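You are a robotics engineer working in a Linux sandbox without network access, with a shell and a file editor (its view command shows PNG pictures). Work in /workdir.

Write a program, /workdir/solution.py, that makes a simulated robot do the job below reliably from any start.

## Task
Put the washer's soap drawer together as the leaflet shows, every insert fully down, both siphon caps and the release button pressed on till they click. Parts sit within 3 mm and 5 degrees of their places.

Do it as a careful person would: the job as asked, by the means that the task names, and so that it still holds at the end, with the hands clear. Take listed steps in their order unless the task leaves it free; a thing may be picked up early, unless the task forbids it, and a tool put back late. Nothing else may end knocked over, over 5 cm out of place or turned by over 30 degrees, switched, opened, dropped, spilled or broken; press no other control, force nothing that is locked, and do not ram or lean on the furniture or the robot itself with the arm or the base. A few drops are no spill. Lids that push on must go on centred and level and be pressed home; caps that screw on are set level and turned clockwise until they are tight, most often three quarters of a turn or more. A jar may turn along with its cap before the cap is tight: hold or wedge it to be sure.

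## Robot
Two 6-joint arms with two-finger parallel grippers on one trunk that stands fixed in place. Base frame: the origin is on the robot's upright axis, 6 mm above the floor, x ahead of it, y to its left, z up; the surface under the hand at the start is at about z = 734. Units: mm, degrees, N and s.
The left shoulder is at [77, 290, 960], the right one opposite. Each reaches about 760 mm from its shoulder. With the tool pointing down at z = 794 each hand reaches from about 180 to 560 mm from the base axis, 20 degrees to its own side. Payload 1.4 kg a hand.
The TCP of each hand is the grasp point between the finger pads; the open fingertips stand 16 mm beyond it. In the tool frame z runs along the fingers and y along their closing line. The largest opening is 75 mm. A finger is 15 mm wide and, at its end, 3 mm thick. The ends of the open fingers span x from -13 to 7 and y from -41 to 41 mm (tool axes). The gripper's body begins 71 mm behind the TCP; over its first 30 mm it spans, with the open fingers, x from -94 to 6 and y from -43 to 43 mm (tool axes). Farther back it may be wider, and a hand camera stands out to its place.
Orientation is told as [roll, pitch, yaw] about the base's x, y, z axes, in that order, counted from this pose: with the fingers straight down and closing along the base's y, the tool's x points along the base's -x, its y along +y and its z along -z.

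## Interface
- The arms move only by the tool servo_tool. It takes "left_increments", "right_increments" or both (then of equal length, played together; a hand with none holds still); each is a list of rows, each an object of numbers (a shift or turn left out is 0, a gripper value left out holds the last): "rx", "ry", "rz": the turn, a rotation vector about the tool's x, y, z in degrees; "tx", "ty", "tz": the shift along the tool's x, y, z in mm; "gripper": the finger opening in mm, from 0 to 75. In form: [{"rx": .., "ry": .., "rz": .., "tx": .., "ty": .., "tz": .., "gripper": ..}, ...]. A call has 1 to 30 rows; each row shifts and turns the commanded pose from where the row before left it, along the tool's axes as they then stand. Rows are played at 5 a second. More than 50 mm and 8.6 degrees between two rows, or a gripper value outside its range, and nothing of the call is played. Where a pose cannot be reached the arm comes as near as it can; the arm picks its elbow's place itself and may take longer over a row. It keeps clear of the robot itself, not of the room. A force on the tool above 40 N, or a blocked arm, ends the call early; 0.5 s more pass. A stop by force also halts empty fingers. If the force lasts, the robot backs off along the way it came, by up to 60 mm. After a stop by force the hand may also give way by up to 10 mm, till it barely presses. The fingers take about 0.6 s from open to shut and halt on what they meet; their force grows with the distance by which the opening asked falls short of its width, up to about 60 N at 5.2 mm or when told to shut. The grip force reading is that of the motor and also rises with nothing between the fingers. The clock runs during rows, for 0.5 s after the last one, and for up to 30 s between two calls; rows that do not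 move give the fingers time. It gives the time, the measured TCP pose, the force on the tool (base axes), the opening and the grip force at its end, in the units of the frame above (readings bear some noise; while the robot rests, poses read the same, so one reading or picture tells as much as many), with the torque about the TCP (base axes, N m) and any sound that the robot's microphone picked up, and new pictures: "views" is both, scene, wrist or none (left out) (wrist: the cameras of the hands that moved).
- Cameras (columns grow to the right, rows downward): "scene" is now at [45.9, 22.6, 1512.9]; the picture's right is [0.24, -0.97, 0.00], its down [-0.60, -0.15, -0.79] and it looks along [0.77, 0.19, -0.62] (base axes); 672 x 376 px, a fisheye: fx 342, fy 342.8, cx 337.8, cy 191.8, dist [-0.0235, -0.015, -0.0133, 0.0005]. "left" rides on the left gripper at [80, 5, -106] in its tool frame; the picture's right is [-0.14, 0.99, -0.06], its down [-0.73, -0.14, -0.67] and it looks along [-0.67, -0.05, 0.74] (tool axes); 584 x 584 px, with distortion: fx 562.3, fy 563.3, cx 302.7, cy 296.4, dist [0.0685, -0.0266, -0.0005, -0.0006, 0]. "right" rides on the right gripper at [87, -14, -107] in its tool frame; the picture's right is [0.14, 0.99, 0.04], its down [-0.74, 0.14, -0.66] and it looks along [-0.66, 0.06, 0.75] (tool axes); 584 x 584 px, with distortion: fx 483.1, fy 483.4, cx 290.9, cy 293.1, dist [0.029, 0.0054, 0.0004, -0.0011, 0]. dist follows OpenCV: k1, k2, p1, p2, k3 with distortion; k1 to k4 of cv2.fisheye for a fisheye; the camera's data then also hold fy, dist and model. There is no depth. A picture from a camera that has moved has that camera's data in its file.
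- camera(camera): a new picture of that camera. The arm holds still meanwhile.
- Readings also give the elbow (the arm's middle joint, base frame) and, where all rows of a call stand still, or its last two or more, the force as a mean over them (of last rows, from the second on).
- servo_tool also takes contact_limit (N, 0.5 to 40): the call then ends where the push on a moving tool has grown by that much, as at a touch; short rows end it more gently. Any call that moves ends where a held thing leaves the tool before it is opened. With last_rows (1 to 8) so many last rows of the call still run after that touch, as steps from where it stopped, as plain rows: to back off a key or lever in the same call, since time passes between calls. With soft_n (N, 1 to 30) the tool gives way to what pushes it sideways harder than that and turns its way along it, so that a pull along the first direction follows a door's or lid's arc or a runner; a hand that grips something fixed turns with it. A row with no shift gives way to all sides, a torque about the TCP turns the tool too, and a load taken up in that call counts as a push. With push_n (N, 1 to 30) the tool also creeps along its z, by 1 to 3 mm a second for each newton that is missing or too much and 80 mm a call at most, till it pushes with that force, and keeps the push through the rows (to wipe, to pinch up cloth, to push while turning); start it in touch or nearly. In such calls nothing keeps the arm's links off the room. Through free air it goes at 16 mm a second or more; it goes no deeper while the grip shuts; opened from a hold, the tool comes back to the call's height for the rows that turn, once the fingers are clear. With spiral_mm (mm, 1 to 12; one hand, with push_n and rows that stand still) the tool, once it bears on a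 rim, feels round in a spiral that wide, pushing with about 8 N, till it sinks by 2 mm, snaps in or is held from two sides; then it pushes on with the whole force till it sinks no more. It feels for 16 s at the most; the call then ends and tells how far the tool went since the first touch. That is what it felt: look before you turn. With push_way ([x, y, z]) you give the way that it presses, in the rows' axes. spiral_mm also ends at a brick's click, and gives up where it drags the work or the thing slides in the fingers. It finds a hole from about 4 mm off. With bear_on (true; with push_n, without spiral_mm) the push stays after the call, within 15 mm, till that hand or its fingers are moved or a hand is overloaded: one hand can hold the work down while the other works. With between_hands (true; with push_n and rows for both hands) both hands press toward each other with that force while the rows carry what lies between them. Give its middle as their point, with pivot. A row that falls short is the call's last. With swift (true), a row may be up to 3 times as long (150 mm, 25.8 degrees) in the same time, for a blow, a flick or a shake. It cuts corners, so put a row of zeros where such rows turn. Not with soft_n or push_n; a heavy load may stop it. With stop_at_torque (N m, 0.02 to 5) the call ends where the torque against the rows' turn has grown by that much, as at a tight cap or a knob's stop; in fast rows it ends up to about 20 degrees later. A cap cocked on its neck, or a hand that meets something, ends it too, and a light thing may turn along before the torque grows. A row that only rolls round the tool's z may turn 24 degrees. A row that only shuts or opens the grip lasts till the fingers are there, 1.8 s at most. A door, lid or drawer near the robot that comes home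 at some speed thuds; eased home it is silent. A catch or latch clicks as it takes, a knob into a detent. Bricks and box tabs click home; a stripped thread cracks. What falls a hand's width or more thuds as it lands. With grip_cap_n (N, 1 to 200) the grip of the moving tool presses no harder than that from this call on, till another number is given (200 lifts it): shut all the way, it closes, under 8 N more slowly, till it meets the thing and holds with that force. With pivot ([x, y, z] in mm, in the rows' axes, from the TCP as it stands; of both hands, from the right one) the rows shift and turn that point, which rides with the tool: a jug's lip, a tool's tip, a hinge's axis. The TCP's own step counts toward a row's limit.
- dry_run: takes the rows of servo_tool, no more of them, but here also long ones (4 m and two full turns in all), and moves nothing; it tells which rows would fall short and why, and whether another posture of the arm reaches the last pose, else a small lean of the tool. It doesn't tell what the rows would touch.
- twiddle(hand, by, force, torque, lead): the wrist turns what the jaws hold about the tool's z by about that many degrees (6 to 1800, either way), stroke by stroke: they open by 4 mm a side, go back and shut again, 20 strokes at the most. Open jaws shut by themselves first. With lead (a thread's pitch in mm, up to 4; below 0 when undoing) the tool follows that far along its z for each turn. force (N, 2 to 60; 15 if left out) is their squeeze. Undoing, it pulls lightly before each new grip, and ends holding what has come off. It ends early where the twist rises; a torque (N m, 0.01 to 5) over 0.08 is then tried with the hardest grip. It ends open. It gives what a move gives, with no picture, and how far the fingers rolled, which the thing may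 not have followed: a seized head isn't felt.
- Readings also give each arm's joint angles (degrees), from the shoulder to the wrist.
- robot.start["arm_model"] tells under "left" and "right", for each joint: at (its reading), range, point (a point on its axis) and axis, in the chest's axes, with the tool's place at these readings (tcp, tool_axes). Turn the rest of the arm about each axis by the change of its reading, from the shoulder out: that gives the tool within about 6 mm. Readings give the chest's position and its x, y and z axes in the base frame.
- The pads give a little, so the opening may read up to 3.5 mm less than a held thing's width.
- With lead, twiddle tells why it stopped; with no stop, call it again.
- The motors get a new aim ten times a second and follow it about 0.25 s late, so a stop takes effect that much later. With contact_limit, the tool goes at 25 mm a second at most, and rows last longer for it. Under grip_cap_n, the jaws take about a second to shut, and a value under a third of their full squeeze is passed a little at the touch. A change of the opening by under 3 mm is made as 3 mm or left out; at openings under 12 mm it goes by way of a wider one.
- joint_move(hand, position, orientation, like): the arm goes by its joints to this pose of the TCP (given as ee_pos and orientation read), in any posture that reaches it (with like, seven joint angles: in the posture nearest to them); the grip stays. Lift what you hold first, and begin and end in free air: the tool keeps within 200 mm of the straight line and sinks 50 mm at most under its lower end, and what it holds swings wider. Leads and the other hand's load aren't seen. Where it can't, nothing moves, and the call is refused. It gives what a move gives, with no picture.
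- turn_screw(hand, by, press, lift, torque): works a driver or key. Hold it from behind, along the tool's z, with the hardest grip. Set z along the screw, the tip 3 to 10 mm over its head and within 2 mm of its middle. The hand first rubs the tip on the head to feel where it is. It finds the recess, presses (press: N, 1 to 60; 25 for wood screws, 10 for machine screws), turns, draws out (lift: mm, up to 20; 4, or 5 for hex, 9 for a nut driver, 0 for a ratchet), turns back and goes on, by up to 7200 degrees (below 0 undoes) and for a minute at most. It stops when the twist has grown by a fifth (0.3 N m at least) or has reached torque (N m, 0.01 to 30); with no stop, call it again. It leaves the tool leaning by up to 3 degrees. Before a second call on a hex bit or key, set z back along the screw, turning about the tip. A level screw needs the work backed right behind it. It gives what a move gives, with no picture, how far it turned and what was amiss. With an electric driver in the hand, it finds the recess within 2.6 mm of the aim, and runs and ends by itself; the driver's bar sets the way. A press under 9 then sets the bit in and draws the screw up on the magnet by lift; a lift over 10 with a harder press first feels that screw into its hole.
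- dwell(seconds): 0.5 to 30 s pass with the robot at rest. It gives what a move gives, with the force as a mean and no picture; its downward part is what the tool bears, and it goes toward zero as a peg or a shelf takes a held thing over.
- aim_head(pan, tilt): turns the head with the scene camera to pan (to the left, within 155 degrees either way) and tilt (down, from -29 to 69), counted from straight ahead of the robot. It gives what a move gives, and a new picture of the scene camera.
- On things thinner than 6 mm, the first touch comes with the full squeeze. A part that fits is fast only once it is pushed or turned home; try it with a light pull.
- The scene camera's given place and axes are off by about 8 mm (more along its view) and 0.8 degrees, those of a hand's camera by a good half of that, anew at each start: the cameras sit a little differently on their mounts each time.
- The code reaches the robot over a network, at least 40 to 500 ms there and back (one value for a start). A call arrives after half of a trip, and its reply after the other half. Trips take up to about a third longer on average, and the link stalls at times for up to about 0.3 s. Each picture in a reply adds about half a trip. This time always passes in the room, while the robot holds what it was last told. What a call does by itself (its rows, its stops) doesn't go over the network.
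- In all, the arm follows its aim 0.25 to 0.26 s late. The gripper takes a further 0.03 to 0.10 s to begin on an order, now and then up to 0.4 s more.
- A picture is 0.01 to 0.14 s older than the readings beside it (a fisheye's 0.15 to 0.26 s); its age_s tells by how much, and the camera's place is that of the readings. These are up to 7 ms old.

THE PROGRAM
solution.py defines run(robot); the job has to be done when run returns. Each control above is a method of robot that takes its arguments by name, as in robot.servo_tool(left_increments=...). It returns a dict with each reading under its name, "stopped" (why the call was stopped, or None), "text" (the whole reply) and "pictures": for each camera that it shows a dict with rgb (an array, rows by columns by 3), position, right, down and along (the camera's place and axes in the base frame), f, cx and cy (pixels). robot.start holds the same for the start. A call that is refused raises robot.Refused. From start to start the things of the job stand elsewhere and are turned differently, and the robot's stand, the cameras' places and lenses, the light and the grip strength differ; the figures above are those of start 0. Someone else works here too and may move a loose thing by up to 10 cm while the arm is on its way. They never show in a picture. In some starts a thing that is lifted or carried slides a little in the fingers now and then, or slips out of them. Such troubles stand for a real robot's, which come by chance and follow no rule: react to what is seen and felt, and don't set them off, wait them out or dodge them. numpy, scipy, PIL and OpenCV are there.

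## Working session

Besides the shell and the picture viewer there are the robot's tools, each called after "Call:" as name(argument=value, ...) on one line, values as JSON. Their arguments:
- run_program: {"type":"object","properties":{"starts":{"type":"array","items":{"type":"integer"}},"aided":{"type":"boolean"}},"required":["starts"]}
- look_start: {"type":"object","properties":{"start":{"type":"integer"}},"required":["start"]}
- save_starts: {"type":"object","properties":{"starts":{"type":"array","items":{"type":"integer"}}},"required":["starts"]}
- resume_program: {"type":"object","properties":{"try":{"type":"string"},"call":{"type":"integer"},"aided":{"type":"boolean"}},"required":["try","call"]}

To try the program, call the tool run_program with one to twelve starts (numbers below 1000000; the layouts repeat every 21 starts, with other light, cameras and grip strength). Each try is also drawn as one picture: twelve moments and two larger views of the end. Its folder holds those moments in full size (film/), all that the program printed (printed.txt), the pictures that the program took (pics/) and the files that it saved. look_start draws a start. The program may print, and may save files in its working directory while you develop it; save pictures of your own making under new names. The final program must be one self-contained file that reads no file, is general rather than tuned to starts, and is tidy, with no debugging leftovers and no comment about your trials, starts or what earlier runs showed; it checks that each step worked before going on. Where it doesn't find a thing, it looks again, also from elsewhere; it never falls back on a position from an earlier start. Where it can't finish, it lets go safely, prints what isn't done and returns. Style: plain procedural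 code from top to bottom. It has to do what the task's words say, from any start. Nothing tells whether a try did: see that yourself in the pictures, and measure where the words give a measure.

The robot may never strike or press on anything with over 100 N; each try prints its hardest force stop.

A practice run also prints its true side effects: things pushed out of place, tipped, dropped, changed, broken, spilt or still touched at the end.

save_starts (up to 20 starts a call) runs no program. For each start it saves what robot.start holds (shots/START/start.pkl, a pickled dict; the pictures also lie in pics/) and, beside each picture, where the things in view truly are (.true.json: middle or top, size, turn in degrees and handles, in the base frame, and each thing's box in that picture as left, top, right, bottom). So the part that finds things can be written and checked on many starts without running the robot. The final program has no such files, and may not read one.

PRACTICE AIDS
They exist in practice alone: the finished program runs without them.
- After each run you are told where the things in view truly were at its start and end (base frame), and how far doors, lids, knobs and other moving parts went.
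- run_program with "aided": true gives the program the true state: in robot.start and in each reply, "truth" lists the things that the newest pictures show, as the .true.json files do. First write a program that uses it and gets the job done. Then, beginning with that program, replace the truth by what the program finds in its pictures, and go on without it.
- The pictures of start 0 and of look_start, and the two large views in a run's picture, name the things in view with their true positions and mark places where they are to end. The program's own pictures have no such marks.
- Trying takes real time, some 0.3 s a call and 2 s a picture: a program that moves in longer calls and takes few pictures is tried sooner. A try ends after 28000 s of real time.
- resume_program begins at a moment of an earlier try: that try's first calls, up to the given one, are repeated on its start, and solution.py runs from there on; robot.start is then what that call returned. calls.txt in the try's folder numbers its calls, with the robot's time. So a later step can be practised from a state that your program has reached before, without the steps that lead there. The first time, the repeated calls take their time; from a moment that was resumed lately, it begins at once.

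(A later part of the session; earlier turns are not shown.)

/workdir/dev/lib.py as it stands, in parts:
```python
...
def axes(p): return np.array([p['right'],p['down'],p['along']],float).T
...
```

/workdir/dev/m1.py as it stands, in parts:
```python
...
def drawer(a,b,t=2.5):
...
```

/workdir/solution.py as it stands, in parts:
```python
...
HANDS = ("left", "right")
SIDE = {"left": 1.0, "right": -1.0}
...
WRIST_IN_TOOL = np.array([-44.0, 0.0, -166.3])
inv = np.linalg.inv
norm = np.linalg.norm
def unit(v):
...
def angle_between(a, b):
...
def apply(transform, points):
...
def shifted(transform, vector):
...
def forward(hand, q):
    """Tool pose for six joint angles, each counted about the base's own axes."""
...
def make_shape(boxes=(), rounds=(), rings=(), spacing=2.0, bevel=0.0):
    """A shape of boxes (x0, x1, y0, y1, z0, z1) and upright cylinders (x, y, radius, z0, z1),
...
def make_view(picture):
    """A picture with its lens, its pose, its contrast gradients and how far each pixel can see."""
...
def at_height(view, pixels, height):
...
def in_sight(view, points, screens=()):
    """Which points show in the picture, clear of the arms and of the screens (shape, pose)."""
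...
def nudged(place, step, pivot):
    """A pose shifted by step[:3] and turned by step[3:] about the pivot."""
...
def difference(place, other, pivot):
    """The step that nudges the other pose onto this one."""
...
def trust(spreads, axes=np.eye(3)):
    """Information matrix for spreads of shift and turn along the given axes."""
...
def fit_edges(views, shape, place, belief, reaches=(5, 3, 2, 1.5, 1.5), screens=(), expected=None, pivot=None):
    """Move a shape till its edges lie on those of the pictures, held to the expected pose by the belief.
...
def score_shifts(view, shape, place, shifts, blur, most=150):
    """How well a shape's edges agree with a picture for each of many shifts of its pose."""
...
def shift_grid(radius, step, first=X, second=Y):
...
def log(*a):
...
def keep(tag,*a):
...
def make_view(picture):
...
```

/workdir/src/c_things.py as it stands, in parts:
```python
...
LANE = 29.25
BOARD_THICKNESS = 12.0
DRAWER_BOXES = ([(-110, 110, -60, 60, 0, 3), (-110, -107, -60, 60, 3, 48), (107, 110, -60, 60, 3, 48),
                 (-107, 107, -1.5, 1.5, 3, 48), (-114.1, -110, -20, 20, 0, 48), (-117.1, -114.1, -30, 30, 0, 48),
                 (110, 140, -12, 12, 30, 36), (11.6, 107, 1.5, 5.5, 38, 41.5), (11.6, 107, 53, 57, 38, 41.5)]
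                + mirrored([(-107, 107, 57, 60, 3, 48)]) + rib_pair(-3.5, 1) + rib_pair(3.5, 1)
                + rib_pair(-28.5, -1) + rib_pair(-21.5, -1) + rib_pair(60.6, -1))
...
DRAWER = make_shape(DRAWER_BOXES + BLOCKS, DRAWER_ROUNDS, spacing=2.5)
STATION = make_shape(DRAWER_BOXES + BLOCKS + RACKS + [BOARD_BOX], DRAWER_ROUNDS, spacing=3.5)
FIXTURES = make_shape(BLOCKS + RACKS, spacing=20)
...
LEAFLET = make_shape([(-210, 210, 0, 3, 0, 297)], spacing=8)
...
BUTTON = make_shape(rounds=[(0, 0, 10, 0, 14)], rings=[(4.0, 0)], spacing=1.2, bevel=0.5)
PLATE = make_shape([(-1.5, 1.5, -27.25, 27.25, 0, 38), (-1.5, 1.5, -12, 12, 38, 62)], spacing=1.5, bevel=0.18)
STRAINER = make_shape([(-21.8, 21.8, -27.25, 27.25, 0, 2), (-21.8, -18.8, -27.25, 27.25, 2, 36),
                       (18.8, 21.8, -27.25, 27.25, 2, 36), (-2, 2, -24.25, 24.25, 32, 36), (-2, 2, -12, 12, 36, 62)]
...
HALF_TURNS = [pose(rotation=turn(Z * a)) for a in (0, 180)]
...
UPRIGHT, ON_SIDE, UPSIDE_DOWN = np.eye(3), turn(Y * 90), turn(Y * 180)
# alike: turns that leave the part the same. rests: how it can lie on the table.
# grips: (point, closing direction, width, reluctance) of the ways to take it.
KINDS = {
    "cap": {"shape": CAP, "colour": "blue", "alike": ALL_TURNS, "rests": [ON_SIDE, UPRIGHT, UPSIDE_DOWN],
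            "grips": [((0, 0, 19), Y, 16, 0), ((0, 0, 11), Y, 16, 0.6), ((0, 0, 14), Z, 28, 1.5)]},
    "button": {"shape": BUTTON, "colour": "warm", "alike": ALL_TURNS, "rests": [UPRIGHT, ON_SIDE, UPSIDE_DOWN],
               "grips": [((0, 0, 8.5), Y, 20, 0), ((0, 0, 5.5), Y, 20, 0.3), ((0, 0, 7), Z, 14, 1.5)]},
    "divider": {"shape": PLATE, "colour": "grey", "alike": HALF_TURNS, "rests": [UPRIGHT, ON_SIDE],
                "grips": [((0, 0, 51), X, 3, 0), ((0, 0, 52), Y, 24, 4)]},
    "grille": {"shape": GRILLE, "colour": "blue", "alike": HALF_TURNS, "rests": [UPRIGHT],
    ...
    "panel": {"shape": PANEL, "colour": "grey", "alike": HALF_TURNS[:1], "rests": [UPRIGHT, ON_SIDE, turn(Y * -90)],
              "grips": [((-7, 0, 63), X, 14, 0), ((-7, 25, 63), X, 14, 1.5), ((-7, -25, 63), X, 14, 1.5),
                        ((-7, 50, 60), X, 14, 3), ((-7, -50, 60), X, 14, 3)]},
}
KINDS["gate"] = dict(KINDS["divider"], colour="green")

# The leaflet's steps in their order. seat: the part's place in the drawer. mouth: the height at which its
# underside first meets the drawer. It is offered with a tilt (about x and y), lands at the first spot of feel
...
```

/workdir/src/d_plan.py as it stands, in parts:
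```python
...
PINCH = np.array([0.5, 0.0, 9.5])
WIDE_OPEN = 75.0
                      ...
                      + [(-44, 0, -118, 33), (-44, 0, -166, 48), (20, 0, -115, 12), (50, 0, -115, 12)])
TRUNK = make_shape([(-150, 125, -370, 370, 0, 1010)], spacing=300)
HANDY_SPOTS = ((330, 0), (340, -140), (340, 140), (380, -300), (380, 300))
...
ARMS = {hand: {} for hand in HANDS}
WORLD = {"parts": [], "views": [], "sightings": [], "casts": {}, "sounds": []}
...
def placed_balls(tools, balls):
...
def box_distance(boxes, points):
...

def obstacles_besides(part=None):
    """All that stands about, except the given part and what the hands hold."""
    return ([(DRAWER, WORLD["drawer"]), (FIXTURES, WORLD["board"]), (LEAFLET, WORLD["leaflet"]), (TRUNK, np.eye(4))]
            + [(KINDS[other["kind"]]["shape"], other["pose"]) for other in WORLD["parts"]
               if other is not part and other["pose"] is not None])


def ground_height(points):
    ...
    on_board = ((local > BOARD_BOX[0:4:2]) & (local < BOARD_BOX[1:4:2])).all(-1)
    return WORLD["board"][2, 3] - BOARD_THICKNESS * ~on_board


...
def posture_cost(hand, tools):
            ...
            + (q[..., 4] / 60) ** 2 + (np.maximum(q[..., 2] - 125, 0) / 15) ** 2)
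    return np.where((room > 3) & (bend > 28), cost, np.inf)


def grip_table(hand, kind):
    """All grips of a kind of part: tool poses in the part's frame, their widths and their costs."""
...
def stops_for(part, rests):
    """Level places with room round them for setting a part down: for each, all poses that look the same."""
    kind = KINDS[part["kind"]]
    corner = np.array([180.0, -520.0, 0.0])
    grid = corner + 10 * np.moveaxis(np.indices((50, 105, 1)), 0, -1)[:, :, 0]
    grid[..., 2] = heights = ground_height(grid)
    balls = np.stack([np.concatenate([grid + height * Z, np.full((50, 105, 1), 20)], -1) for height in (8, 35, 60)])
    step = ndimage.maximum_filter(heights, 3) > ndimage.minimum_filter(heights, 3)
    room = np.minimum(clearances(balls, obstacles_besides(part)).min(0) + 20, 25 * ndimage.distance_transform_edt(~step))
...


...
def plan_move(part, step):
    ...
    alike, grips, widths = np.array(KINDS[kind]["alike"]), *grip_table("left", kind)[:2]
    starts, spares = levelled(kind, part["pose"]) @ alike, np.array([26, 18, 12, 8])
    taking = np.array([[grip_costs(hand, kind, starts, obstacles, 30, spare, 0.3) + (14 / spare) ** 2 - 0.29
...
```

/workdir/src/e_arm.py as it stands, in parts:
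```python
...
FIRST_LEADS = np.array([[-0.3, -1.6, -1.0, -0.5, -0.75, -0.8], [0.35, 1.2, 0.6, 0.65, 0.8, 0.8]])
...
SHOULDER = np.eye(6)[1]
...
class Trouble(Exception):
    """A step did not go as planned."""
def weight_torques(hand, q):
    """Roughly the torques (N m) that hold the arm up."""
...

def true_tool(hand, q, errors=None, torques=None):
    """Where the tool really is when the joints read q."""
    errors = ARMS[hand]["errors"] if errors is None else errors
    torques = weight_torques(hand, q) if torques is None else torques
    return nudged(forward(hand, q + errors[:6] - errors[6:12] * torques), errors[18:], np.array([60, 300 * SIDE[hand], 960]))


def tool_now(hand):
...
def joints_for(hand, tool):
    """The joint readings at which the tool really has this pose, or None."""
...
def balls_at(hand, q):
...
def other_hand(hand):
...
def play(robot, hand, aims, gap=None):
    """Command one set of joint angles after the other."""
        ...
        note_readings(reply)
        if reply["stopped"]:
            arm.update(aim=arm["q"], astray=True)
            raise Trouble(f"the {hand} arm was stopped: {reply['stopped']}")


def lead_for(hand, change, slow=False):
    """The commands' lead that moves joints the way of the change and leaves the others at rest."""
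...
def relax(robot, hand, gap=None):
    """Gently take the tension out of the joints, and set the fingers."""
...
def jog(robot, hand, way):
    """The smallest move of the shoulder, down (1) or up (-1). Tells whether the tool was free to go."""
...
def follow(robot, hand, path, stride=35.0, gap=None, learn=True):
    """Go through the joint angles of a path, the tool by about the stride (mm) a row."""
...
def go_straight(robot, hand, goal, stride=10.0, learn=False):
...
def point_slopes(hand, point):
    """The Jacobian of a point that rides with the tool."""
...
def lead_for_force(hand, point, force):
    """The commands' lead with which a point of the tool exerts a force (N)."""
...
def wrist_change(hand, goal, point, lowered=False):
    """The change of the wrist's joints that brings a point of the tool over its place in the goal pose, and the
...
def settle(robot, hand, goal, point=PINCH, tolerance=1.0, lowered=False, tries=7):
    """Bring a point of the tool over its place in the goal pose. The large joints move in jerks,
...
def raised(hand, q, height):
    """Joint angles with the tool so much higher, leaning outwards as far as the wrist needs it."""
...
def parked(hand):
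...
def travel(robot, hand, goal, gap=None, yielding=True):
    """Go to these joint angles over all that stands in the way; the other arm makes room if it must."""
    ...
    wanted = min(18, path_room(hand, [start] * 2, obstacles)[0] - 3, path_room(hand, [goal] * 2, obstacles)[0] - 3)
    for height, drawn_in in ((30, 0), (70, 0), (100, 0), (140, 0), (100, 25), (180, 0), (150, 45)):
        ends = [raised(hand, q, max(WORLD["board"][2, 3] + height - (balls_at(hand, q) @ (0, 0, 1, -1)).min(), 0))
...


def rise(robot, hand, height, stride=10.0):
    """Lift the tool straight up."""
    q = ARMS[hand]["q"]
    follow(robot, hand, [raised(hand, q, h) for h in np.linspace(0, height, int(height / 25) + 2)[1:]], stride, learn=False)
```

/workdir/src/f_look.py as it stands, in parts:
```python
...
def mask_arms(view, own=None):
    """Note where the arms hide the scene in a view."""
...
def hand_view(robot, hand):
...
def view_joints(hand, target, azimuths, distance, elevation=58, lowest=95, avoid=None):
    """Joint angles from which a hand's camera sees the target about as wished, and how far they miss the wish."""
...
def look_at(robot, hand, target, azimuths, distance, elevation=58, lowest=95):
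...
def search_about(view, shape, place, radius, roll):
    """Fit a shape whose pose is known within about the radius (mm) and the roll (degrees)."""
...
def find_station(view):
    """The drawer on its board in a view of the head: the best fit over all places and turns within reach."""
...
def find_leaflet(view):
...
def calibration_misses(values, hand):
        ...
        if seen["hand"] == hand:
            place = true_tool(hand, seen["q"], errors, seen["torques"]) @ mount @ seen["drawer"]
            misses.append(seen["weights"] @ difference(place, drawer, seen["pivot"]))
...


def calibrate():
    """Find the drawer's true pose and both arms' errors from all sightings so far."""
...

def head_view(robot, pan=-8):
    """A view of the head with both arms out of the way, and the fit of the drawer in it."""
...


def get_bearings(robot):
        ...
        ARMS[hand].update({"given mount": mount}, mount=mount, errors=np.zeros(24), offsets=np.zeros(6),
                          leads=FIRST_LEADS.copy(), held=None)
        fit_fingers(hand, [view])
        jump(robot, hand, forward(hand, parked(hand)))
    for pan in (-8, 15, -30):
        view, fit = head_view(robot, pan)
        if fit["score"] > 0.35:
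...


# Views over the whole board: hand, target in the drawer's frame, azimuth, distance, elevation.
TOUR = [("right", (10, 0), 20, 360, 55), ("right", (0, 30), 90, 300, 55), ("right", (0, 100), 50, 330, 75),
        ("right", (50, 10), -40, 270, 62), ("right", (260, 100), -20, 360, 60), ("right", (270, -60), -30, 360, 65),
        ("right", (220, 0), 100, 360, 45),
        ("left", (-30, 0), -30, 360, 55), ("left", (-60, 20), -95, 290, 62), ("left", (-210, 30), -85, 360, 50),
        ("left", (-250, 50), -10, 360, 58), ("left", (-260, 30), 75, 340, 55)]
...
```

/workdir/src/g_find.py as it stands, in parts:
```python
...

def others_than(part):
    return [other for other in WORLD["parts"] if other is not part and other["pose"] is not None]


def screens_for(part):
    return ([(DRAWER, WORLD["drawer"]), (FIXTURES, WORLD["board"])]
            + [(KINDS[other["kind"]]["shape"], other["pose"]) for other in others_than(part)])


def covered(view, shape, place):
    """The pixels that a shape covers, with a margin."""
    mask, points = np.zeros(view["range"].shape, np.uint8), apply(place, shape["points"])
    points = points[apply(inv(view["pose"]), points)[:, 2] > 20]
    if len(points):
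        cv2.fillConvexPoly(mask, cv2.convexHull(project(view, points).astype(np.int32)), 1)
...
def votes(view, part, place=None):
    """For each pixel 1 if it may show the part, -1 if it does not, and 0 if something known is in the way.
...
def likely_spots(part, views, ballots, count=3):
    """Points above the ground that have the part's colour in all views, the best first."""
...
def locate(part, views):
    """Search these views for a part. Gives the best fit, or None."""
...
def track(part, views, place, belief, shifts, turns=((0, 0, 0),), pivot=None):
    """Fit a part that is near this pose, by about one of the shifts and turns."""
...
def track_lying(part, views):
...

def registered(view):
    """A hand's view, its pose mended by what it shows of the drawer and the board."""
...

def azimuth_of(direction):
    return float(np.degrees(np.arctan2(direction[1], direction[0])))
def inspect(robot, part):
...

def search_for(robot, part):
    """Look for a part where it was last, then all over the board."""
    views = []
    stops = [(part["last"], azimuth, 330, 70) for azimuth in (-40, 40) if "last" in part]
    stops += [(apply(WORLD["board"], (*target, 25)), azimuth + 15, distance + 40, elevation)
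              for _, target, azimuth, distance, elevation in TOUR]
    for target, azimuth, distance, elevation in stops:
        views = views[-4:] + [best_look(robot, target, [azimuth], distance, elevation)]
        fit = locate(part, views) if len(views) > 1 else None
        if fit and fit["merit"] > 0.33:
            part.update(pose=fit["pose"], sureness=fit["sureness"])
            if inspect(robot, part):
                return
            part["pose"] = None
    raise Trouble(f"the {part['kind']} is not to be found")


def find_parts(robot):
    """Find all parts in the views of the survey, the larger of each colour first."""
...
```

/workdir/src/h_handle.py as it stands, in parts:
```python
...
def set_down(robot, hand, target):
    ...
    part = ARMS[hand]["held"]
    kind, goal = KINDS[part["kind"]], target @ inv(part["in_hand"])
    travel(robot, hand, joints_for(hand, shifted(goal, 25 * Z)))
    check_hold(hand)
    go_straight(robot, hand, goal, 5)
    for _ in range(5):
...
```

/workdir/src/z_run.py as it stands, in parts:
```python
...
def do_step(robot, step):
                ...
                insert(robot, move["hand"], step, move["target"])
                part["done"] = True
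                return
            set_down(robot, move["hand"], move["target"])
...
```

View /tmp/m.png

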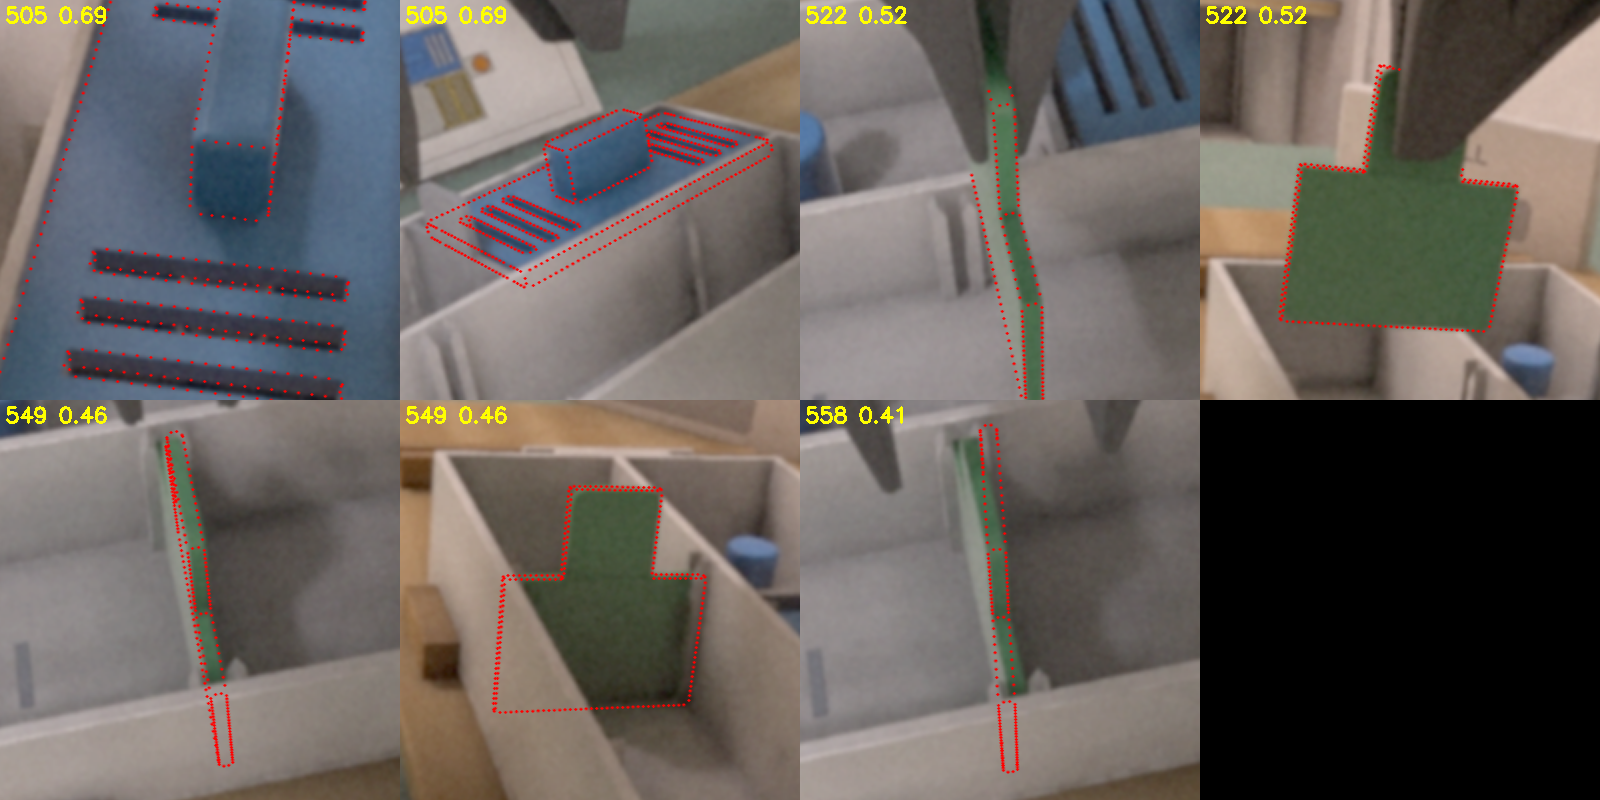

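```bash
cd /workdir && cat > /tmp/ed.py <<'E'
import re
def sub(f,a,b,n=1):
    p='/workdir/src/'+f;s=open(p).read()
    assert s.count(a)>=1,(f,a)
    assert n!=1 or s.count(a)==1,(f,a,s.count(a))
    open(p,'w').write(s.replace(a,b))
def func(f,name,text):
    p='/workdir/src/'+f;s=open(p).read()
    m=re.search(r'^def '+name+r'\(.*?(?=^\S|\Z)',s,re.S|re.M);assert m,name
    open(p,'w').write(s[:m.start()]+(text.strip('\n')+'\n\n\n' if text.strip() else '')+s[m.end():])
E
cp /tmp/ed.py dev/ed.py
python - <<'E'
exec(open('/workdir/dev/ed.py').read())
f='c_things.py'
sub(f,'''PLATE = make_shape([(-1.5, 1.5, -27.25, 27.25, 0, 38), (-1.5, 1.5, -12, 12, 38, 62)], spacing=1.5, bevel=0.18)
''','''DIVIDER, GATE = (make_shape([(-1.5, 1.5, -27.25, 27.25, 0, height), (-1.5, 1.5, -12, 12, height, 62)], spacing=1.5, bevel=0.18)
                 for height in (44, 38))
''')
sub(f,'''{"shape": PLATE, "colour": "grey", "alike": HALF_TURNS, "rests": [UPRIGHT, ON_SIDE],
                "grips": [((0, 0, 51), X, 3, 0), ((0, 0, 52), Y, 24, 4)]}''','''{"shape": DIVIDER, "colour": "grey", "alike": HALF_TURNS, "rests": [UPRIGHT, ON_SIDE],
                "grips": [((0, 0, 52), X, 3, 0), ((0, 0, 53), Y, 24, 4), ((0, 0, 27), Y, 54.5, 3)]}''')
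sub(f,'dict(KINDS["divider"], colour="green")','dict(KINDS["divider"], shape=GATE, colour="green")')
sub(f,'''"grips": [((-7, 0, 63), X, 14, 0), ((-7, 25, 63), X, 14, 1.5), ((-7, -25, 63), X, 14, 1.5),
                        ((-7, 50, 60), X, 14, 3), ((-7, -50, 60), X, 14, 3)]}''','''"grips": [((-7, 0, 62.5), X, 14, 0), ((-7, 25, 62.5), X, 14, 1.5), ((-7, -25, 62.5), X, 14, 1.5),
                        ((-7, 50, 60), X, 14, 3), ((-7, -50, 60), X, 14, 3)], "spares": [9]}''')
sub(f,'''# grips: (point, closing direction, width, reluctance) of the ways to take it.''','''# grips: (point, closing direction, width, reluctance) of the ways to take it.
# spares: by how much the fingers may open wider; over the panel so little that one comes down on its channel.''')
s=open('src/'+f).read();i=s.index("# The leaflet's steps")
open('src/'+f,'w').write(s[:i]+'''# The leaflet's steps in their order. seat: the part's place in the drawer. mouth: the height at which its underside
# first meets the drawer. It is offered with a tilt (about x and y) over the landing spot, so that its lowest
# corner enters first, and is then pushed towards that corner till it has sunk in so far.
STEPS = [dict(zip(("name", "kind", "seat", "mouth", "tilt", "landing", "corner", "sunk", "snaps"), row)) for row in (
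    ("first siphon cap", "cap", (-58, LANE, 7.8), 30.5, (0, 0), (0, 0), (0, 0), 4, True),
    ("second siphon cap", "cap", (65, LANE, 7.8), 30.5, (0, 0), (0, 0), (0, 0), 4, True),
    ("divider", "divider", (0, LANE, 3), 48, (-3, 0), (0, -1), (0, 1.5), 6, False),
    ("grille", "grille", (56, LANE, 40.2), 48, (-3, 1), (-1, -1), (1, 1.5), 4.5, False),
    ("liquid gate", "gate", (-25, -LANE, 3), 48, (-3, 0), (0, -1), (0, 1.5), 6, False),
    ("strainer", "strainer", (84.5, -LANE, 3), 48, (-3, 3), (-1, -1), (1.5, 1.5), 6, False),
    ("release button", "button", (128, 0, 36.5), 45.5, (0, 0), (0, 0), (0, 0), 3, True),
    ("front panel", "panel", (-117.5, 0, 0), 48, (-3, 0), (0, 1), (0, -1.5), 6, False))]


''')

f='d_plan.py'
sub(f,'TRUNK = make_shape([(-150, 125, -370, 370, 0, 1010)], spacing=300)','TRUNK = make_shape([(-150, 160, -520, 520, 0, 860), (-150, 110, -380, 380, 0, 1010)], spacing=300)')
sub(f,'''    return WORLD["board"][2, 3] - BOARD_THICKNESS * ~on_board''','''    in_drawer = (np.abs(apply(inv(WORLD["drawer"]), points)[..., :2]) < DRAWER_BOXES[0][1:4:2]).all(-1)
    return WORLD["board"][2, 3] - BOARD_THICKNESS * ~on_board + DRAWER_BOXES[0][5] * in_drawer''')
sub(f,'''    return np.where((room > 3) & (bend > 28), cost, np.inf)''','''    wary = placed_balls(tools, np.c_[[WRIST_IN_TOOL, (-44, 0, -82), PINCH, ARMS[hand]["mount"][:3, 3]], (85, 90, 70, 48)])
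    off_trunk = (box_distance(TRUNK["boxes"], wary[..., :3]) > wary[..., 3]).all(-1) & (wary[..., 0, 0] > 240)
    return np.where((room > 3) & (bend > 28) & (q[..., 2] < 138) & off_trunk, cost, np.inf)''')
sub(f,'np.array([26, 18, 12, 8])','KINDS[kind].get("spares", [26, 18, 12, 8])')

f='e_arm.py'
sub(f,'''def true_tool(hand, q, errors=None, torques=None):
    """Where the tool really is when the joints read q."""
    errors = ARMS[hand]["errors"] if errors is None else errors
    torques = weight_torques(hand, q) if torques is None else torques
    return nudged(forward(hand, q + errors[:6] - errors[6:12] * torques), errors[18:], np.array([60, 300 * SIDE[hand], 960]))
''','''def model_tool(hand, q, errors=None, torques=None):
    """Where the tool is, by the arm's known errors, when the joints read q."""
    errors = ARMS[hand]["errors"] if errors is None else errors
    torques = weight_torques(hand, q) if torques is None else torques
    return nudged(forward(hand, q + errors[:6] - errors[6:12] * torques), errors[18:], np.array([60, 300 * SIDE[hand], 960]))


def true_tool(hand, q):
    """The same, mended by what the hand's camera saw last if that was near by."""
    tool, (seen_at, step) = model_tool(hand, q), ARMS[hand]["mend"]
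    return nudged(tool, step * np.exp(-(norm(tool[:3, 3] - seen_at) / 150) ** 4), seen_at)
''')
sub(f,'''        if reply["stopped"]:
            arm.update(aim=arm["q"], astray=True)
            raise Trouble(f"the {hand} arm was stopped: {reply['stopped']}")''','''        if reply["stopped"] or "out of reach" in reply["text"]:
            arm.update(aim=arm["q"], astray=True)
            raise Trouble(f"the {hand} arm was stopped: {reply['stopped'] or 'out of reach'}")''')
sub(f,'''    for height, drawn_in in ((30, 0), (70, 0), (100, 0), (140, 0), (100, 25), (180, 0), (150, 45)):''','''    least = 30 if norm((forward(hand, goal) - forward(hand, start))[:2]) < 50 else 85
    for height, drawn_in in ((least, 0), (110, 0), (140, 0), (100, 25), (180, 0), (150, 45), (60, 0)):''')
func(f,'rise','''
def rise(robot, hand, height, stride=10.0):
    """Lift the tool straight up."""
    q = ARMS[hand]["q"]
    follow(robot, hand, [raised(hand, q, h) for h in np.linspace(0, height, int(height / 25) + 2)[1:]], stride, learn=False)
''')

f='f_look.py'
sub(f,'place = true_tool(hand, seen["q"]','place = model_tool(hand, seen["q"]')
sub(f,'leads=FIRST_LEADS.copy(), held=None)','leads=FIRST_LEADS.copy(), held=None, mend=(np.zeros(3), np.zeros(6)))')
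func(f,'head_view','''
def head_view(robot):
    """A view of the head, for which the arms must be parked, and the board's pose as it has it."""
    for pan in (-8, 15, -30):
        view = dict(make_view(robot.aim_head(pan=pan, tilt=54)["pictures"]["scene"]), camera="scene")
        mask_arms(view)
        fit = find_station(view)
        if fit["score"] > 0.35:
            return view, fit["pose"]
    raise Trouble("the drawer is not to be seen")


def azimuth_of(direction):
    return float(np.degrees(np.arctan2(direction[1], direction[0])))
''')
s=open('src/'+f).read();i=s.index('    for pan in (-8, 15, -30):\n        view, fit = head_view');j=s.index('# Views over the whole board')
open('src/'+f,'w').write(s[:i]+'''    view, board = head_view(robot)
    station = np.r_[board[:3, 3], azimuth_of(board[:3, 0])]
    WORLD.update({"station by head": station}, station=station, board=board, drawer=board)
    WORLD.update(leaflet=find_leaflet(view)["pose"], views=[dict(view, board=inv(view["pose"]) @ board)])
    calibrate()


def overview(robot):
    """Park the arms and look with the head. If the board has moved, all on it has moved along."""
    for hand in HANDS:
        travel(robot, hand, parked(hand))
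    view, board = head_view(robot)
    change = np.r_[board[:3, 3], azimuth_of(board[:3, 0])] - WORLD["station by head"]
    log("overview", change)
    if norm(change[:2]) > 4 or abs(change[3]) > 1:
        move = nudged(np.eye(4), np.r_[change[:2], 0, 0, 0, change[3]], WORLD["board"][:3, 3])
        for part in others_than(None):
            if ground_height(part["pose"][:3, 3]) > WORLD["board"][2, 3] - 1:
                part["pose"] = move @ part["pose"]
        WORLD.update({"station by head": WORLD["station by head"] + change},
                     board=move @ WORLD["board"], drawer=move @ WORLD["drawer"])
    return dict(view, pose=WORLD["board"] @ inv(board) @ view["pose"])


'''+s[j:])

f='g_find.py'
func(f,'azimuth_of','')
func(f,'others_than','')
sub('d_plan.py','def obstacles_besides(part=None):','''def others_than(part):
    return [other for other in WORLD["parts"] if other is not part and other["pose"] is not None]


def shapes_besides(part=None):
    return [(KINDS[other["kind"]]["shape"], other["pose"]) for other in others_than(part)]


def screens_for(part):
    """What may hide a part."""
    return [(DRAWER, WORLD["drawer"]), (FIXTURES, WORLD["board"])] + shapes_besides(part)


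def obstacles_besides(part=None):''')
func('d_plan.py','obstacles_besides','''
def obstacles_besides(part=None):
    """All that stands about, except the given part and what the hands hold."""
    return screens_for(part) + [(LEAFLET, WORLD["leaflet"]), (TRUNK, np.eye(4))]
''')
func(f,'screens_for','')
func(f,'registered','''
def mend(view, place, found):
    """Mend the poses of a hand's view and of its arm, knowing the true place of a thing that the view has at found."""
    arm, tool = ARMS[view["camera"]], model_tool(view["camera"], view["q"])
    view["pose"] = place @ inv(found) @ view["pose"]
    arm["mend"] = tool[:3, 3], difference(view["pose"] @ inv(arm["mount"]), tool, tool[:3, 3])


def shapes_in_hands():
    return [(KINDS[arm["held"]["kind"]]["shape"], tool_now(hand) @ arm["held"]["in_hand"])
            for hand, arm in ARMS.items() if arm["held"]]


def registered(view):
    """A hand's view, its pose mended by what it shows of the drawer and the board."""
    pivot = at_height(view, view["centre"] * (1, 0.6), WORLD["board"][2, 3])[0]
    fit = fit_edges([view], STATION, WORLD["board"], trust([2] * 3 + [0.3] * 3), (7, 5, 3, 2, 1.5),
                    shapes_besides() + shapes_in_hands(), pivot=pivot)
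    log("  registered", fit["score"], fit["count"], difference(fit["pose"], WORLD["board"], pivot))
    if fit["score"] > 0.5 and fit["count"] > 100:
        mend(view, WORLD["board"], fit["pose"])
    return view
''')
func(f,'search_for','''
def search_for(robot, part):
    """Look for a part where the head sees its colour and where it was last, then all over the board."""
    head, views = overview(robot), []
    spots = likely_spots(part, [head], [votes(head, part)]) + [part[key] for key in ("last",) if key in part]
    stops = [(spot, azimuth, 300, 65) for spot in spots for azimuth in (-40, 40)]
    stops += [(apply(WORLD["board"], (*target, 25)), azimuth + 15, distance + 40, elevation + 10)
              for _, target, azimuth, distance, elevation in TOUR]
    for target, azimuth, distance, elevation in stops:
        views = views[-3:] + [best_look(robot, target, [azimuth], distance, elevation)]
        fit = locate(part, [head] + views)
        if fit and fit["merit"] > 0.33:
            part.update(pose=fit["pose"], sureness=fit["sureness"])
            if inspect(robot, part):
                return
            part["pose"] = None
    raise Trouble(f"the {part['kind']} is not to be found")
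''')

f='h_handle.py'
func(f,'take','''
def lift(robot, hand, height):
    """Lift the held part straight up, unless it holds fast."""
    relax(robot, hand)
    rise(robot, hand, 20, 6)
    log("lift", ARMS[hand]["force"])
    if ARMS[hand]["force"][2] < -8:
        kind = ARMS[hand]["held"]["kind"]
        let_go(robot, hand, 10)
        raise Trouble(f"the {kind} does not come free")
    if height > 25:
        rise(robot, hand, height - 20, 8)
    check_hold(hand)


def take(robot, part, move):
    """Come over a part, see where it is from there unless it is hidden, grip it and lift it."""
    hand = move["hand"]
    grip, width, _ = (column[move["grip"]] for column in grip_table(hand, part["kind"]))
    part["pose"] = move["start"]
    goal = part["pose"] @ grip
    travel(robot, hand, joints_for(hand, shifted(goal, 30 * Z)), move["opening"])
    view = registered(hand_view(robot, hand))
    if in_sight(view, apply(part["pose"], KINDS[part["kind"]]["shape"]["filling"]), screens_for(part)).mean() > 0.45:
        fit = track_lying(part, [view])
        log("take", part["kind"], fit["merit"], fit["count"], difference(fit["pose"], part["pose"], fit["pivot"]))
        if fit["merit"] < 0.3:
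            part.setdefault("bad grips", []).append((hand, move["grip"]))
            raise lose(part)
        goal = nudged(goal, difference(fit["pose"], part["pose"], apply(goal, PINCH)) * (1, 1, 1, 0, 0, 1), apply(goal, PINCH))
    if norm((goal - tool_now(hand))[:2, 3]) > 5:
        go_straight(robot, hand, shifted(goal, 30 * Z))
    settle(robot, hand, goal, tolerance=(move["opening"] - width) / 9)
    go_straight(robot, hand, goal, 8)
    for _ in range(3):
        high = (apply(tool_now(hand), PINCH) - apply(goal, PINCH))[2]
        if abs(high) < 3 or not jog(robot, hand, np.sign(high)):
            break
    settle(robot, hand, goal, tolerance=1.3, tries=4)
    relax(robot, hand, min(width + 6, move["opening"]))
    play(robot, hand, [ARMS[hand]["aim"]] * 3, 0)
    log("gripped", ARMS[hand]["gap"], difference(tool_now(hand), goal, apply(goal, PINCH)))
    if not max(width - 4.5, 0.6) < ARMS[hand]["gap"] < width + 2:
        relax(robot, hand, move["opening"])
        rise(robot, hand, 50)
        part.setdefault("bad grips", []).append((hand, move["grip"]))
        raise Trouble(f"the fingers missed the {part['kind']}")
    slip = apply(inv(tool_now(hand)) @ goal, PINCH) - PINCH
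    part.update(pose=None, in_hand=shifted(inv(grip), slip * (1, 0, 1)), width=width, grip=move["grip"])
    ARMS[hand]["held"] = part
    lift(robot, hand, 50)


def see_in_hand(hand, views, radius):
    """Find how the held part lies between the fingers. Tells whether it is to be seen there."""
    part, tool = ARMS[hand]["held"], tool_now(hand)
    x, y, z = tool[:3, :3].T
    fits = []
    for reach, step in ((radius, 1.0), (16, 1.5)):
        fits.append(track(part, views, tool @ part["in_hand"], trust([3, 0.7, 3, 1, reach / 2 + 1, 1], tool[:3, :3]),
                          shift_grid(reach, step, x, z), np.outer(np.arange(-(reach // 2), reach // 2 + 1) * 2.5 * step, y),
                          apply(tool, PINCH)))
        log("in hand", len(views), fits[-1]["merit"], fits[-1]["count"], difference(inv(tool) @ fits[-1]["pose"], part["in_hand"], PINCH))
        if fits[-1]["merit"] > 0.48:
            break
    fit = fits[-1] if fits[-1]["merit"] > fits[0]["merit"] + 0.04 else fits[0]
    if fit["merit"] > 0.3:
        part["in_hand"] = inv(tool) @ fit["pose"]
    return fit["merit"] > 0.3
''')
sub(f,'''    kind, goal = KINDS[part["kind"]], target @ inv(part["in_hand"])
    travel(robot, hand, joints_for(hand, shifted(goal, 25 * Z)))
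    check_hold(hand)
    go_straight''','''    kind = KINDS[part["kind"]]
    travel(robot, hand, joints_for(hand, shifted(target @ inv(part["in_hand"]), 25 * Z)))
    check_hold(hand)
    see_in_hand(hand, [registered(hand_view(robot, hand))], 5)
    goal = target @ inv(part["in_hand"])
    go_straight''')
E
cat > src/i_insert.py <<'E'
# ---------------------------------------------------------------------------
# Putting a held part into the drawer
# ---------------------------------------------------------------------------
def shows_drawer(view, point):
    """Whether a hand's view shows the drawer about where it should be. If so the view's pose is mended by it,
    most exactly about the given point."""
    expected, (right, down, _) = WORLD["drawer"], view["pose"][:3, :3].T
    shifts = shift_grid(9, 0.7, right, down)
    guess = shifted(expected, shifts[score_shifts(view, DRAWER, expected, shifts, 4, 500).argmax()])
    fits = [fit_edges([view], DRAWER, start, trust([3] * 3 + [0.6] * 3), (7, 5, 3, 2, 1.5, 1.5),
                      shapes_besides() + shapes_in_hands(), expected, point) for start in (guess, expected)]
    fit = max(fits, key=lambda choice: choice["score"])
    log("  drawer", view["camera"], fit["score"], fit["count"], difference(fit["pose"], expected, point))
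    keep("drawer", view, fit)
    if fit["score"] < 0.42 or fit["count"] < 60:
        return False
    mend(view, expected, fit["pose"])
    return True


def find_drawer_again(robot, hand):
    """Find the board with the head, and with a free hand the drawer, which can slide between its blocks."""
    overview(robot)
    view = look_at(robot, hand, apply(WORLD["drawer"], 25 * Z), [-25 * SIDE[hand]], 330, 60)
    shifts = np.vstack([shift_grid(6, 2) - WORLD["board"][:3, 0] * slide for slide in range(0, 120, 8)])
    guess = shifted(WORLD["board"], shifts[score_shifts(view, DRAWER, WORLD["board"], shifts, 5, 400).argmax()])
    fit = search_about(view, DRAWER, guess, 24, 6)
    log("drawer again", fit["score"], difference(fit["pose"], WORLD["drawer"], WORLD["drawer"][:3, 3]))
    if fit["score"] < 0.42:
        raise Trouble("the drawer is no longer between its blocks")
    step = difference(fit["pose"], WORLD["drawer"], WORLD["drawer"][:3, 3]) * (1, 1, 0, 0, 0, 1)
    move = nudged(np.eye(4), step, WORLD["drawer"][:3, 3])
    WORLD["drawer"] = move @ WORLD["drawer"]
    for part in WORLD["parts"]:
        if part.get("done"):
            part["pose"] = move @ part["pose"]


def watch(robot, holder, point):
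    """Bring the free hand to where its camera sees a point of the other from the side. Tells whether it can."""
    watcher, balls = other_hand(holder), balls_at(holder, ARMS[holder]["q"])
    balls = np.vstack([balls + (0, 0, height, 0) for height in (-50, 0, 30)])
    azimuths = azimuth_of(tool_now(holder)[:3, 1]) + np.array([-15, 15, 165, 195])
    try:
        travel(robot, watcher, view_joints(watcher, point - 45 * Z, azimuths, 250, 50, 75, balls)[0], WIDE_OPEN, False)
    except Trouble:
        return False
    return True


def views_of(robot, cameras, point):
    """Those views of these hands that show the drawer."""
    return [view for view in [hand_view(robot, camera) for camera in cameras] if shows_drawer(view, point)]


def take_aim(robot, cameras, radius):
    """See how the part in the first of these hands stands to the drawer. Tells whether the drawer is there."""
    hand = cameras[0]
    part = ARMS[hand]["held"]
    check_hold(hand)
    views = views_of(robot, cameras, apply(tool_now(hand) @ part["in_hand"], 5 * Z))
    if views and not see_in_hand(hand, views, radius):
        raise Trouble(f"the {part['kind']} is not to be seen in the hand")
    return bool(views)


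def misplacement(hand, seat):
    """Shift and turn of the held part from its seat, along the drawer's axes."""
    miss = difference(tool_now(hand) @ ARMS[hand]["held"]["in_hand"], seat, seat[:3, 3])
    return (miss.reshape(2, 3) @ WORLD["drawer"][:3, :3]).ravel()


def tool_for(hand, seat, offset):
    """The tool pose at which the held part is so far shifted and turned from its seat."""
    step = (np.reshape(offset, (2, 3)) @ WORLD["drawer"][:3, :3].T).ravel()
    return nudged(seat, step, seat[:3, 3]) @ inv(ARMS[hand]["held"]["in_hand"])


def line_up(robot, hand, step, seat):
    """Bring the held part just over the mouth of its seat. Gives the hands that see it; none if the drawer is gone."""
    part = ARMS[hand]["held"]
    entry = np.r_[step["landing"], step["mouth"] - step["seat"][2], step["tilt"], 0]
    travel(robot, hand, joints_for(hand, shifted(tool_for(hand, seat, entry), (64 - step["mouth"]) * Z)))
    cameras = [hand] + [other_hand(hand)] * watch(robot, hand, apply(tool_now(hand) @ part["in_hand"], 10 * Z))
    for radius in (7, 3):
        if not take_aim(robot, cameras, radius):
            return []
        goal, miss = tool_for(hand, seat, entry), misplacement(hand, seat) - entry
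        if norm(miss[:3] - 8 * Z) > 7 or norm(miss[3:5]) > 2 or radius > 3:
            arc = point_slopes(hand, PINCH)[:3, 1]
            go_straight(robot, hand, shifted(goal, 8 * arc / arc[2]), 7)
        settle(robot, hand, goal, part["in_hand"][:3, 3], radius / 4, lowered=True)
        log("lined up", wrist_change(hand, goal, part["in_hand"][:3, 3], True)[1], misplacement(hand, seat) - entry)
    return cameras


def lean_on(robot, hand, bearing, force):
    """Let the shoulder bear down by so many degrees beyond its friction, while the held part exerts a force."""
    arm = ARMS[hand]
    aim = arm["q"] + lead_for(hand, SHOULDER) + lead_for_force(hand, arm["held"]["in_hand"][:3, 3], force) + bearing * SHOULDER
    aim[1] -= lead_for_force(hand, arm["held"]["in_hand"][:3, 3], force * Z)[1]
    play(robot, hand, list(np.linspace(arm["aim"], aim, int(np.abs(aim - arm["aim"])[3:].max()) + 2)[1:]) + [aim])


def land(robot, hand, step, seat):
    """Lower the part by the shoulder till it bears on something. Gives that bearing, or None if the part has sunk in."""
    depth, bearing, now = step["mouth"] - step["seat"][2], 1.1, misplacement(hand, seat)
    for _ in range(9):
        before = now
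        lean_on(robot, hand, bearing, -2 * Z * (now[2] < depth + 2.5))
        now = misplacement(hand, seat)
        log("  land", bearing, now - (0, 0, depth, 0, 0, 0), ARMS[hand]["force"])
        if now[2] < depth - step["sunk"]:
            return None
        if before[2] - now[2] < 1:
            if ARMS[hand]["force"][2] > 2.5 or bearing > 1.7:
                break
            bearing += 0.35
    return bearing


def feel_in(robot, cameras, step, seat):
    """Land the part on the mouth of its seat. While it sits on the rim, see which way it is off, and push it
    the other way, harder till it slides. Tells whether it has sunk into its seat."""
    hand, depth = cameras[0], step["mouth"] - step["seat"][2]
    for attempt in range(5):
        bearing = land(robot, hand, step, seat)
        if bearing is None or attempt == 4 or not take_aim(robot, cameras, 3):
            break
        start = misplacement(hand, seat)
        way = step["corner" if start[2] < depth else "landing"] - start[:2]
        log("  on rim", start - (0, 0, depth, 0, 0, 0))
        if norm(way) > 6 or abs(start[5]) > 2 and not step["snaps"]:
            break
        for force in (1.3, 1.9, 2.6, 3.4, 4.3) if step["snaps"] or start[2] > depth else (2.5, 4, 5.5, 7):
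            lean_on(robot, hand, bearing, WORLD["drawer"][:3, :2] @ unit(way) * force - 2 * Z)
            now = misplacement(hand, seat)
            log("  feel", force, now - (0, 0, depth, 0, 0, 0), ARMS[hand]["force"])
            if start[2] - now[2] > 1.8 or (now - start)[:2] @ unit(way) > norm(way) + 0.5 + force / 2:
                break
    return bearing is None and norm(misplacement(hand, seat)[:2]) < 4.5


def has_snapped():
    return bool(WORLD["sounds"]) and WORLD["sounds"][-1] != "pop"


def push_home(robot, hand, step, seat):
    """Push the part down its seat, harder while it does not move. Tells whether it got home."""
    arm, force, now = ARMS[hand], 0.0, misplacement(hand, seat)
    for _ in range(30):
        before = now
        q = joints_for(hand, tool_for(hand, seat, (0, 0, max(now[2] - np.clip(now[2], 3, 10), -4), 0, 0, 0)))
        if q is None:
            break
        aim = q + lead_for(hand, q - arm["q"], slow=True) + lead_for_force(hand, arm["held"]["in_hand"][:3, 3], -force * Z)
        play(robot, hand, list(np.linspace(arm["aim"], aim, 4)[1:]) + [aim])
        now = misplacement(hand, seat)
        log("  push", force, now, arm["force"], arm["gap"])
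        if before[2] - now[2] < 1.5 or now[2] < 0.5:
            force += 4
        if has_snapped() or force > (33 if step["snaps"] else 16 if now[2] > 0.5 else 8):
            break
    relax(robot, hand)
    log("relaxed", misplacement(hand, seat))
    return has_snapped() if step["snaps"] else misplacement(hand, seat)[2] < 2.5


def is_seated(robot, cameras, part, step, seat):
    """Look whether a part that was pushed home and let go sits fully down."""
    views = views_of(robot, cameras, seat[:3, 3] + 30 * Z)
    fit = track(part, views, seat, trust([0.3, 0.3, 3, 0.4, 0.4, 0.3]), np.outer(np.arange(-2, 50, 0.7), Z)) if views else None
    log("RESULT", step["name"], fit and fit["merit"], fit and difference(fit["pose"], seat, fit["pivot"]), WORLD["sounds"])
    if step["snaps"]:
        return has_snapped()
    if fit and fit["merit"] > 0.3:
        part["pose"] = fit["pose"]
    elif not inspect(robot, part):
        raise lose(part)
    miss = difference(part["pose"], seat, apply(seat, KINDS[part["kind"]]["shape"]["middle"]))
    return norm(miss[:3]) < 2.7 and angle_between(part["pose"][:3, 2], Z) < 4


def insert(robot, hand, step, target):
    """Put the held part in its seat and let go of it."""
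    part, in_drawer = ARMS[hand]["held"], inv(WORLD["drawer"]) @ target
    for _ in range(4):
        seat = WORLD["drawer"] @ in_drawer
        cameras = line_up(robot, hand, step, seat)
        WORLD["sounds"].clear()
        if not cameras:
            find_drawer_again(robot, other_hand(hand))
        elif feel_in(robot, cameras, step, seat) and push_home(robot, hand, step, seat):
            let_go(robot, hand, 8)
            if not is_seated(robot, cameras, part, step, seat):
                raise Trouble(f"the {step['name']} is not fully down")
            part.update(pose=seat, done=True)
            return
        else:
            lift(robot, hand, 65 - step["seat"][2] - misplacement(hand, seat)[2])
    raise Trouble(f"the {step['name']} does not go in")


E
python - <<'E'
exec(open('/workdir/dev/ed.py').read())
sub('z_run.py','''                part["done"] = True\n''','')
E
cat > dev/x_a.py <<'E'
ONLY=None
def resume(robot,tag):
    for a in ARMS.values(): a.setdefault('mend',(np.zeros(3),np.zeros(6)))
    names=[s['name'] for s in STEPS]
    for n in ONLY or range(names.index(tag),8): do_step(robot,STEPS[n])
E
cat > dev/x_b.py <<'E'
STEPS[:]=[STEPS[i] for i in (7,2,3,4,5)]
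E
sed -i 's/feels $(grep -c . feel . $d\/log.txt)/rims $(grep -c "on rim" $d\/log.txt)/' dev/sum.sh; cat dev/sum.sh; python build.py dev/x_b.py; python -m pyflakes solution.py 2>&1 | head
```

```text
#!/bin/bash
# sum.sh [runprefix] : brief summary of a batch
p=${1:-$(ls -d /workdir/runs/* | tail -1 | xargs basename | cut -d_ -f1)}
for d in /workdir/runs/${p}_*; do echo "== $(basename $d) plans $(grep -c PLAN $d/log.txt) lineups $(( $(grep -c 'lined up' $d/log.txt)/2 )) rims $(grep -c "on rim" $d/log.txt) results $(grep -c RESULT $d/log.txt)"; grep -E "${2:-TROUBLE|!! }" $d/log.txt | grep -v "None \['heard: snap'\]" | cut -c1-170; done
1950 lines
python3.13: No module named pyflakes
```

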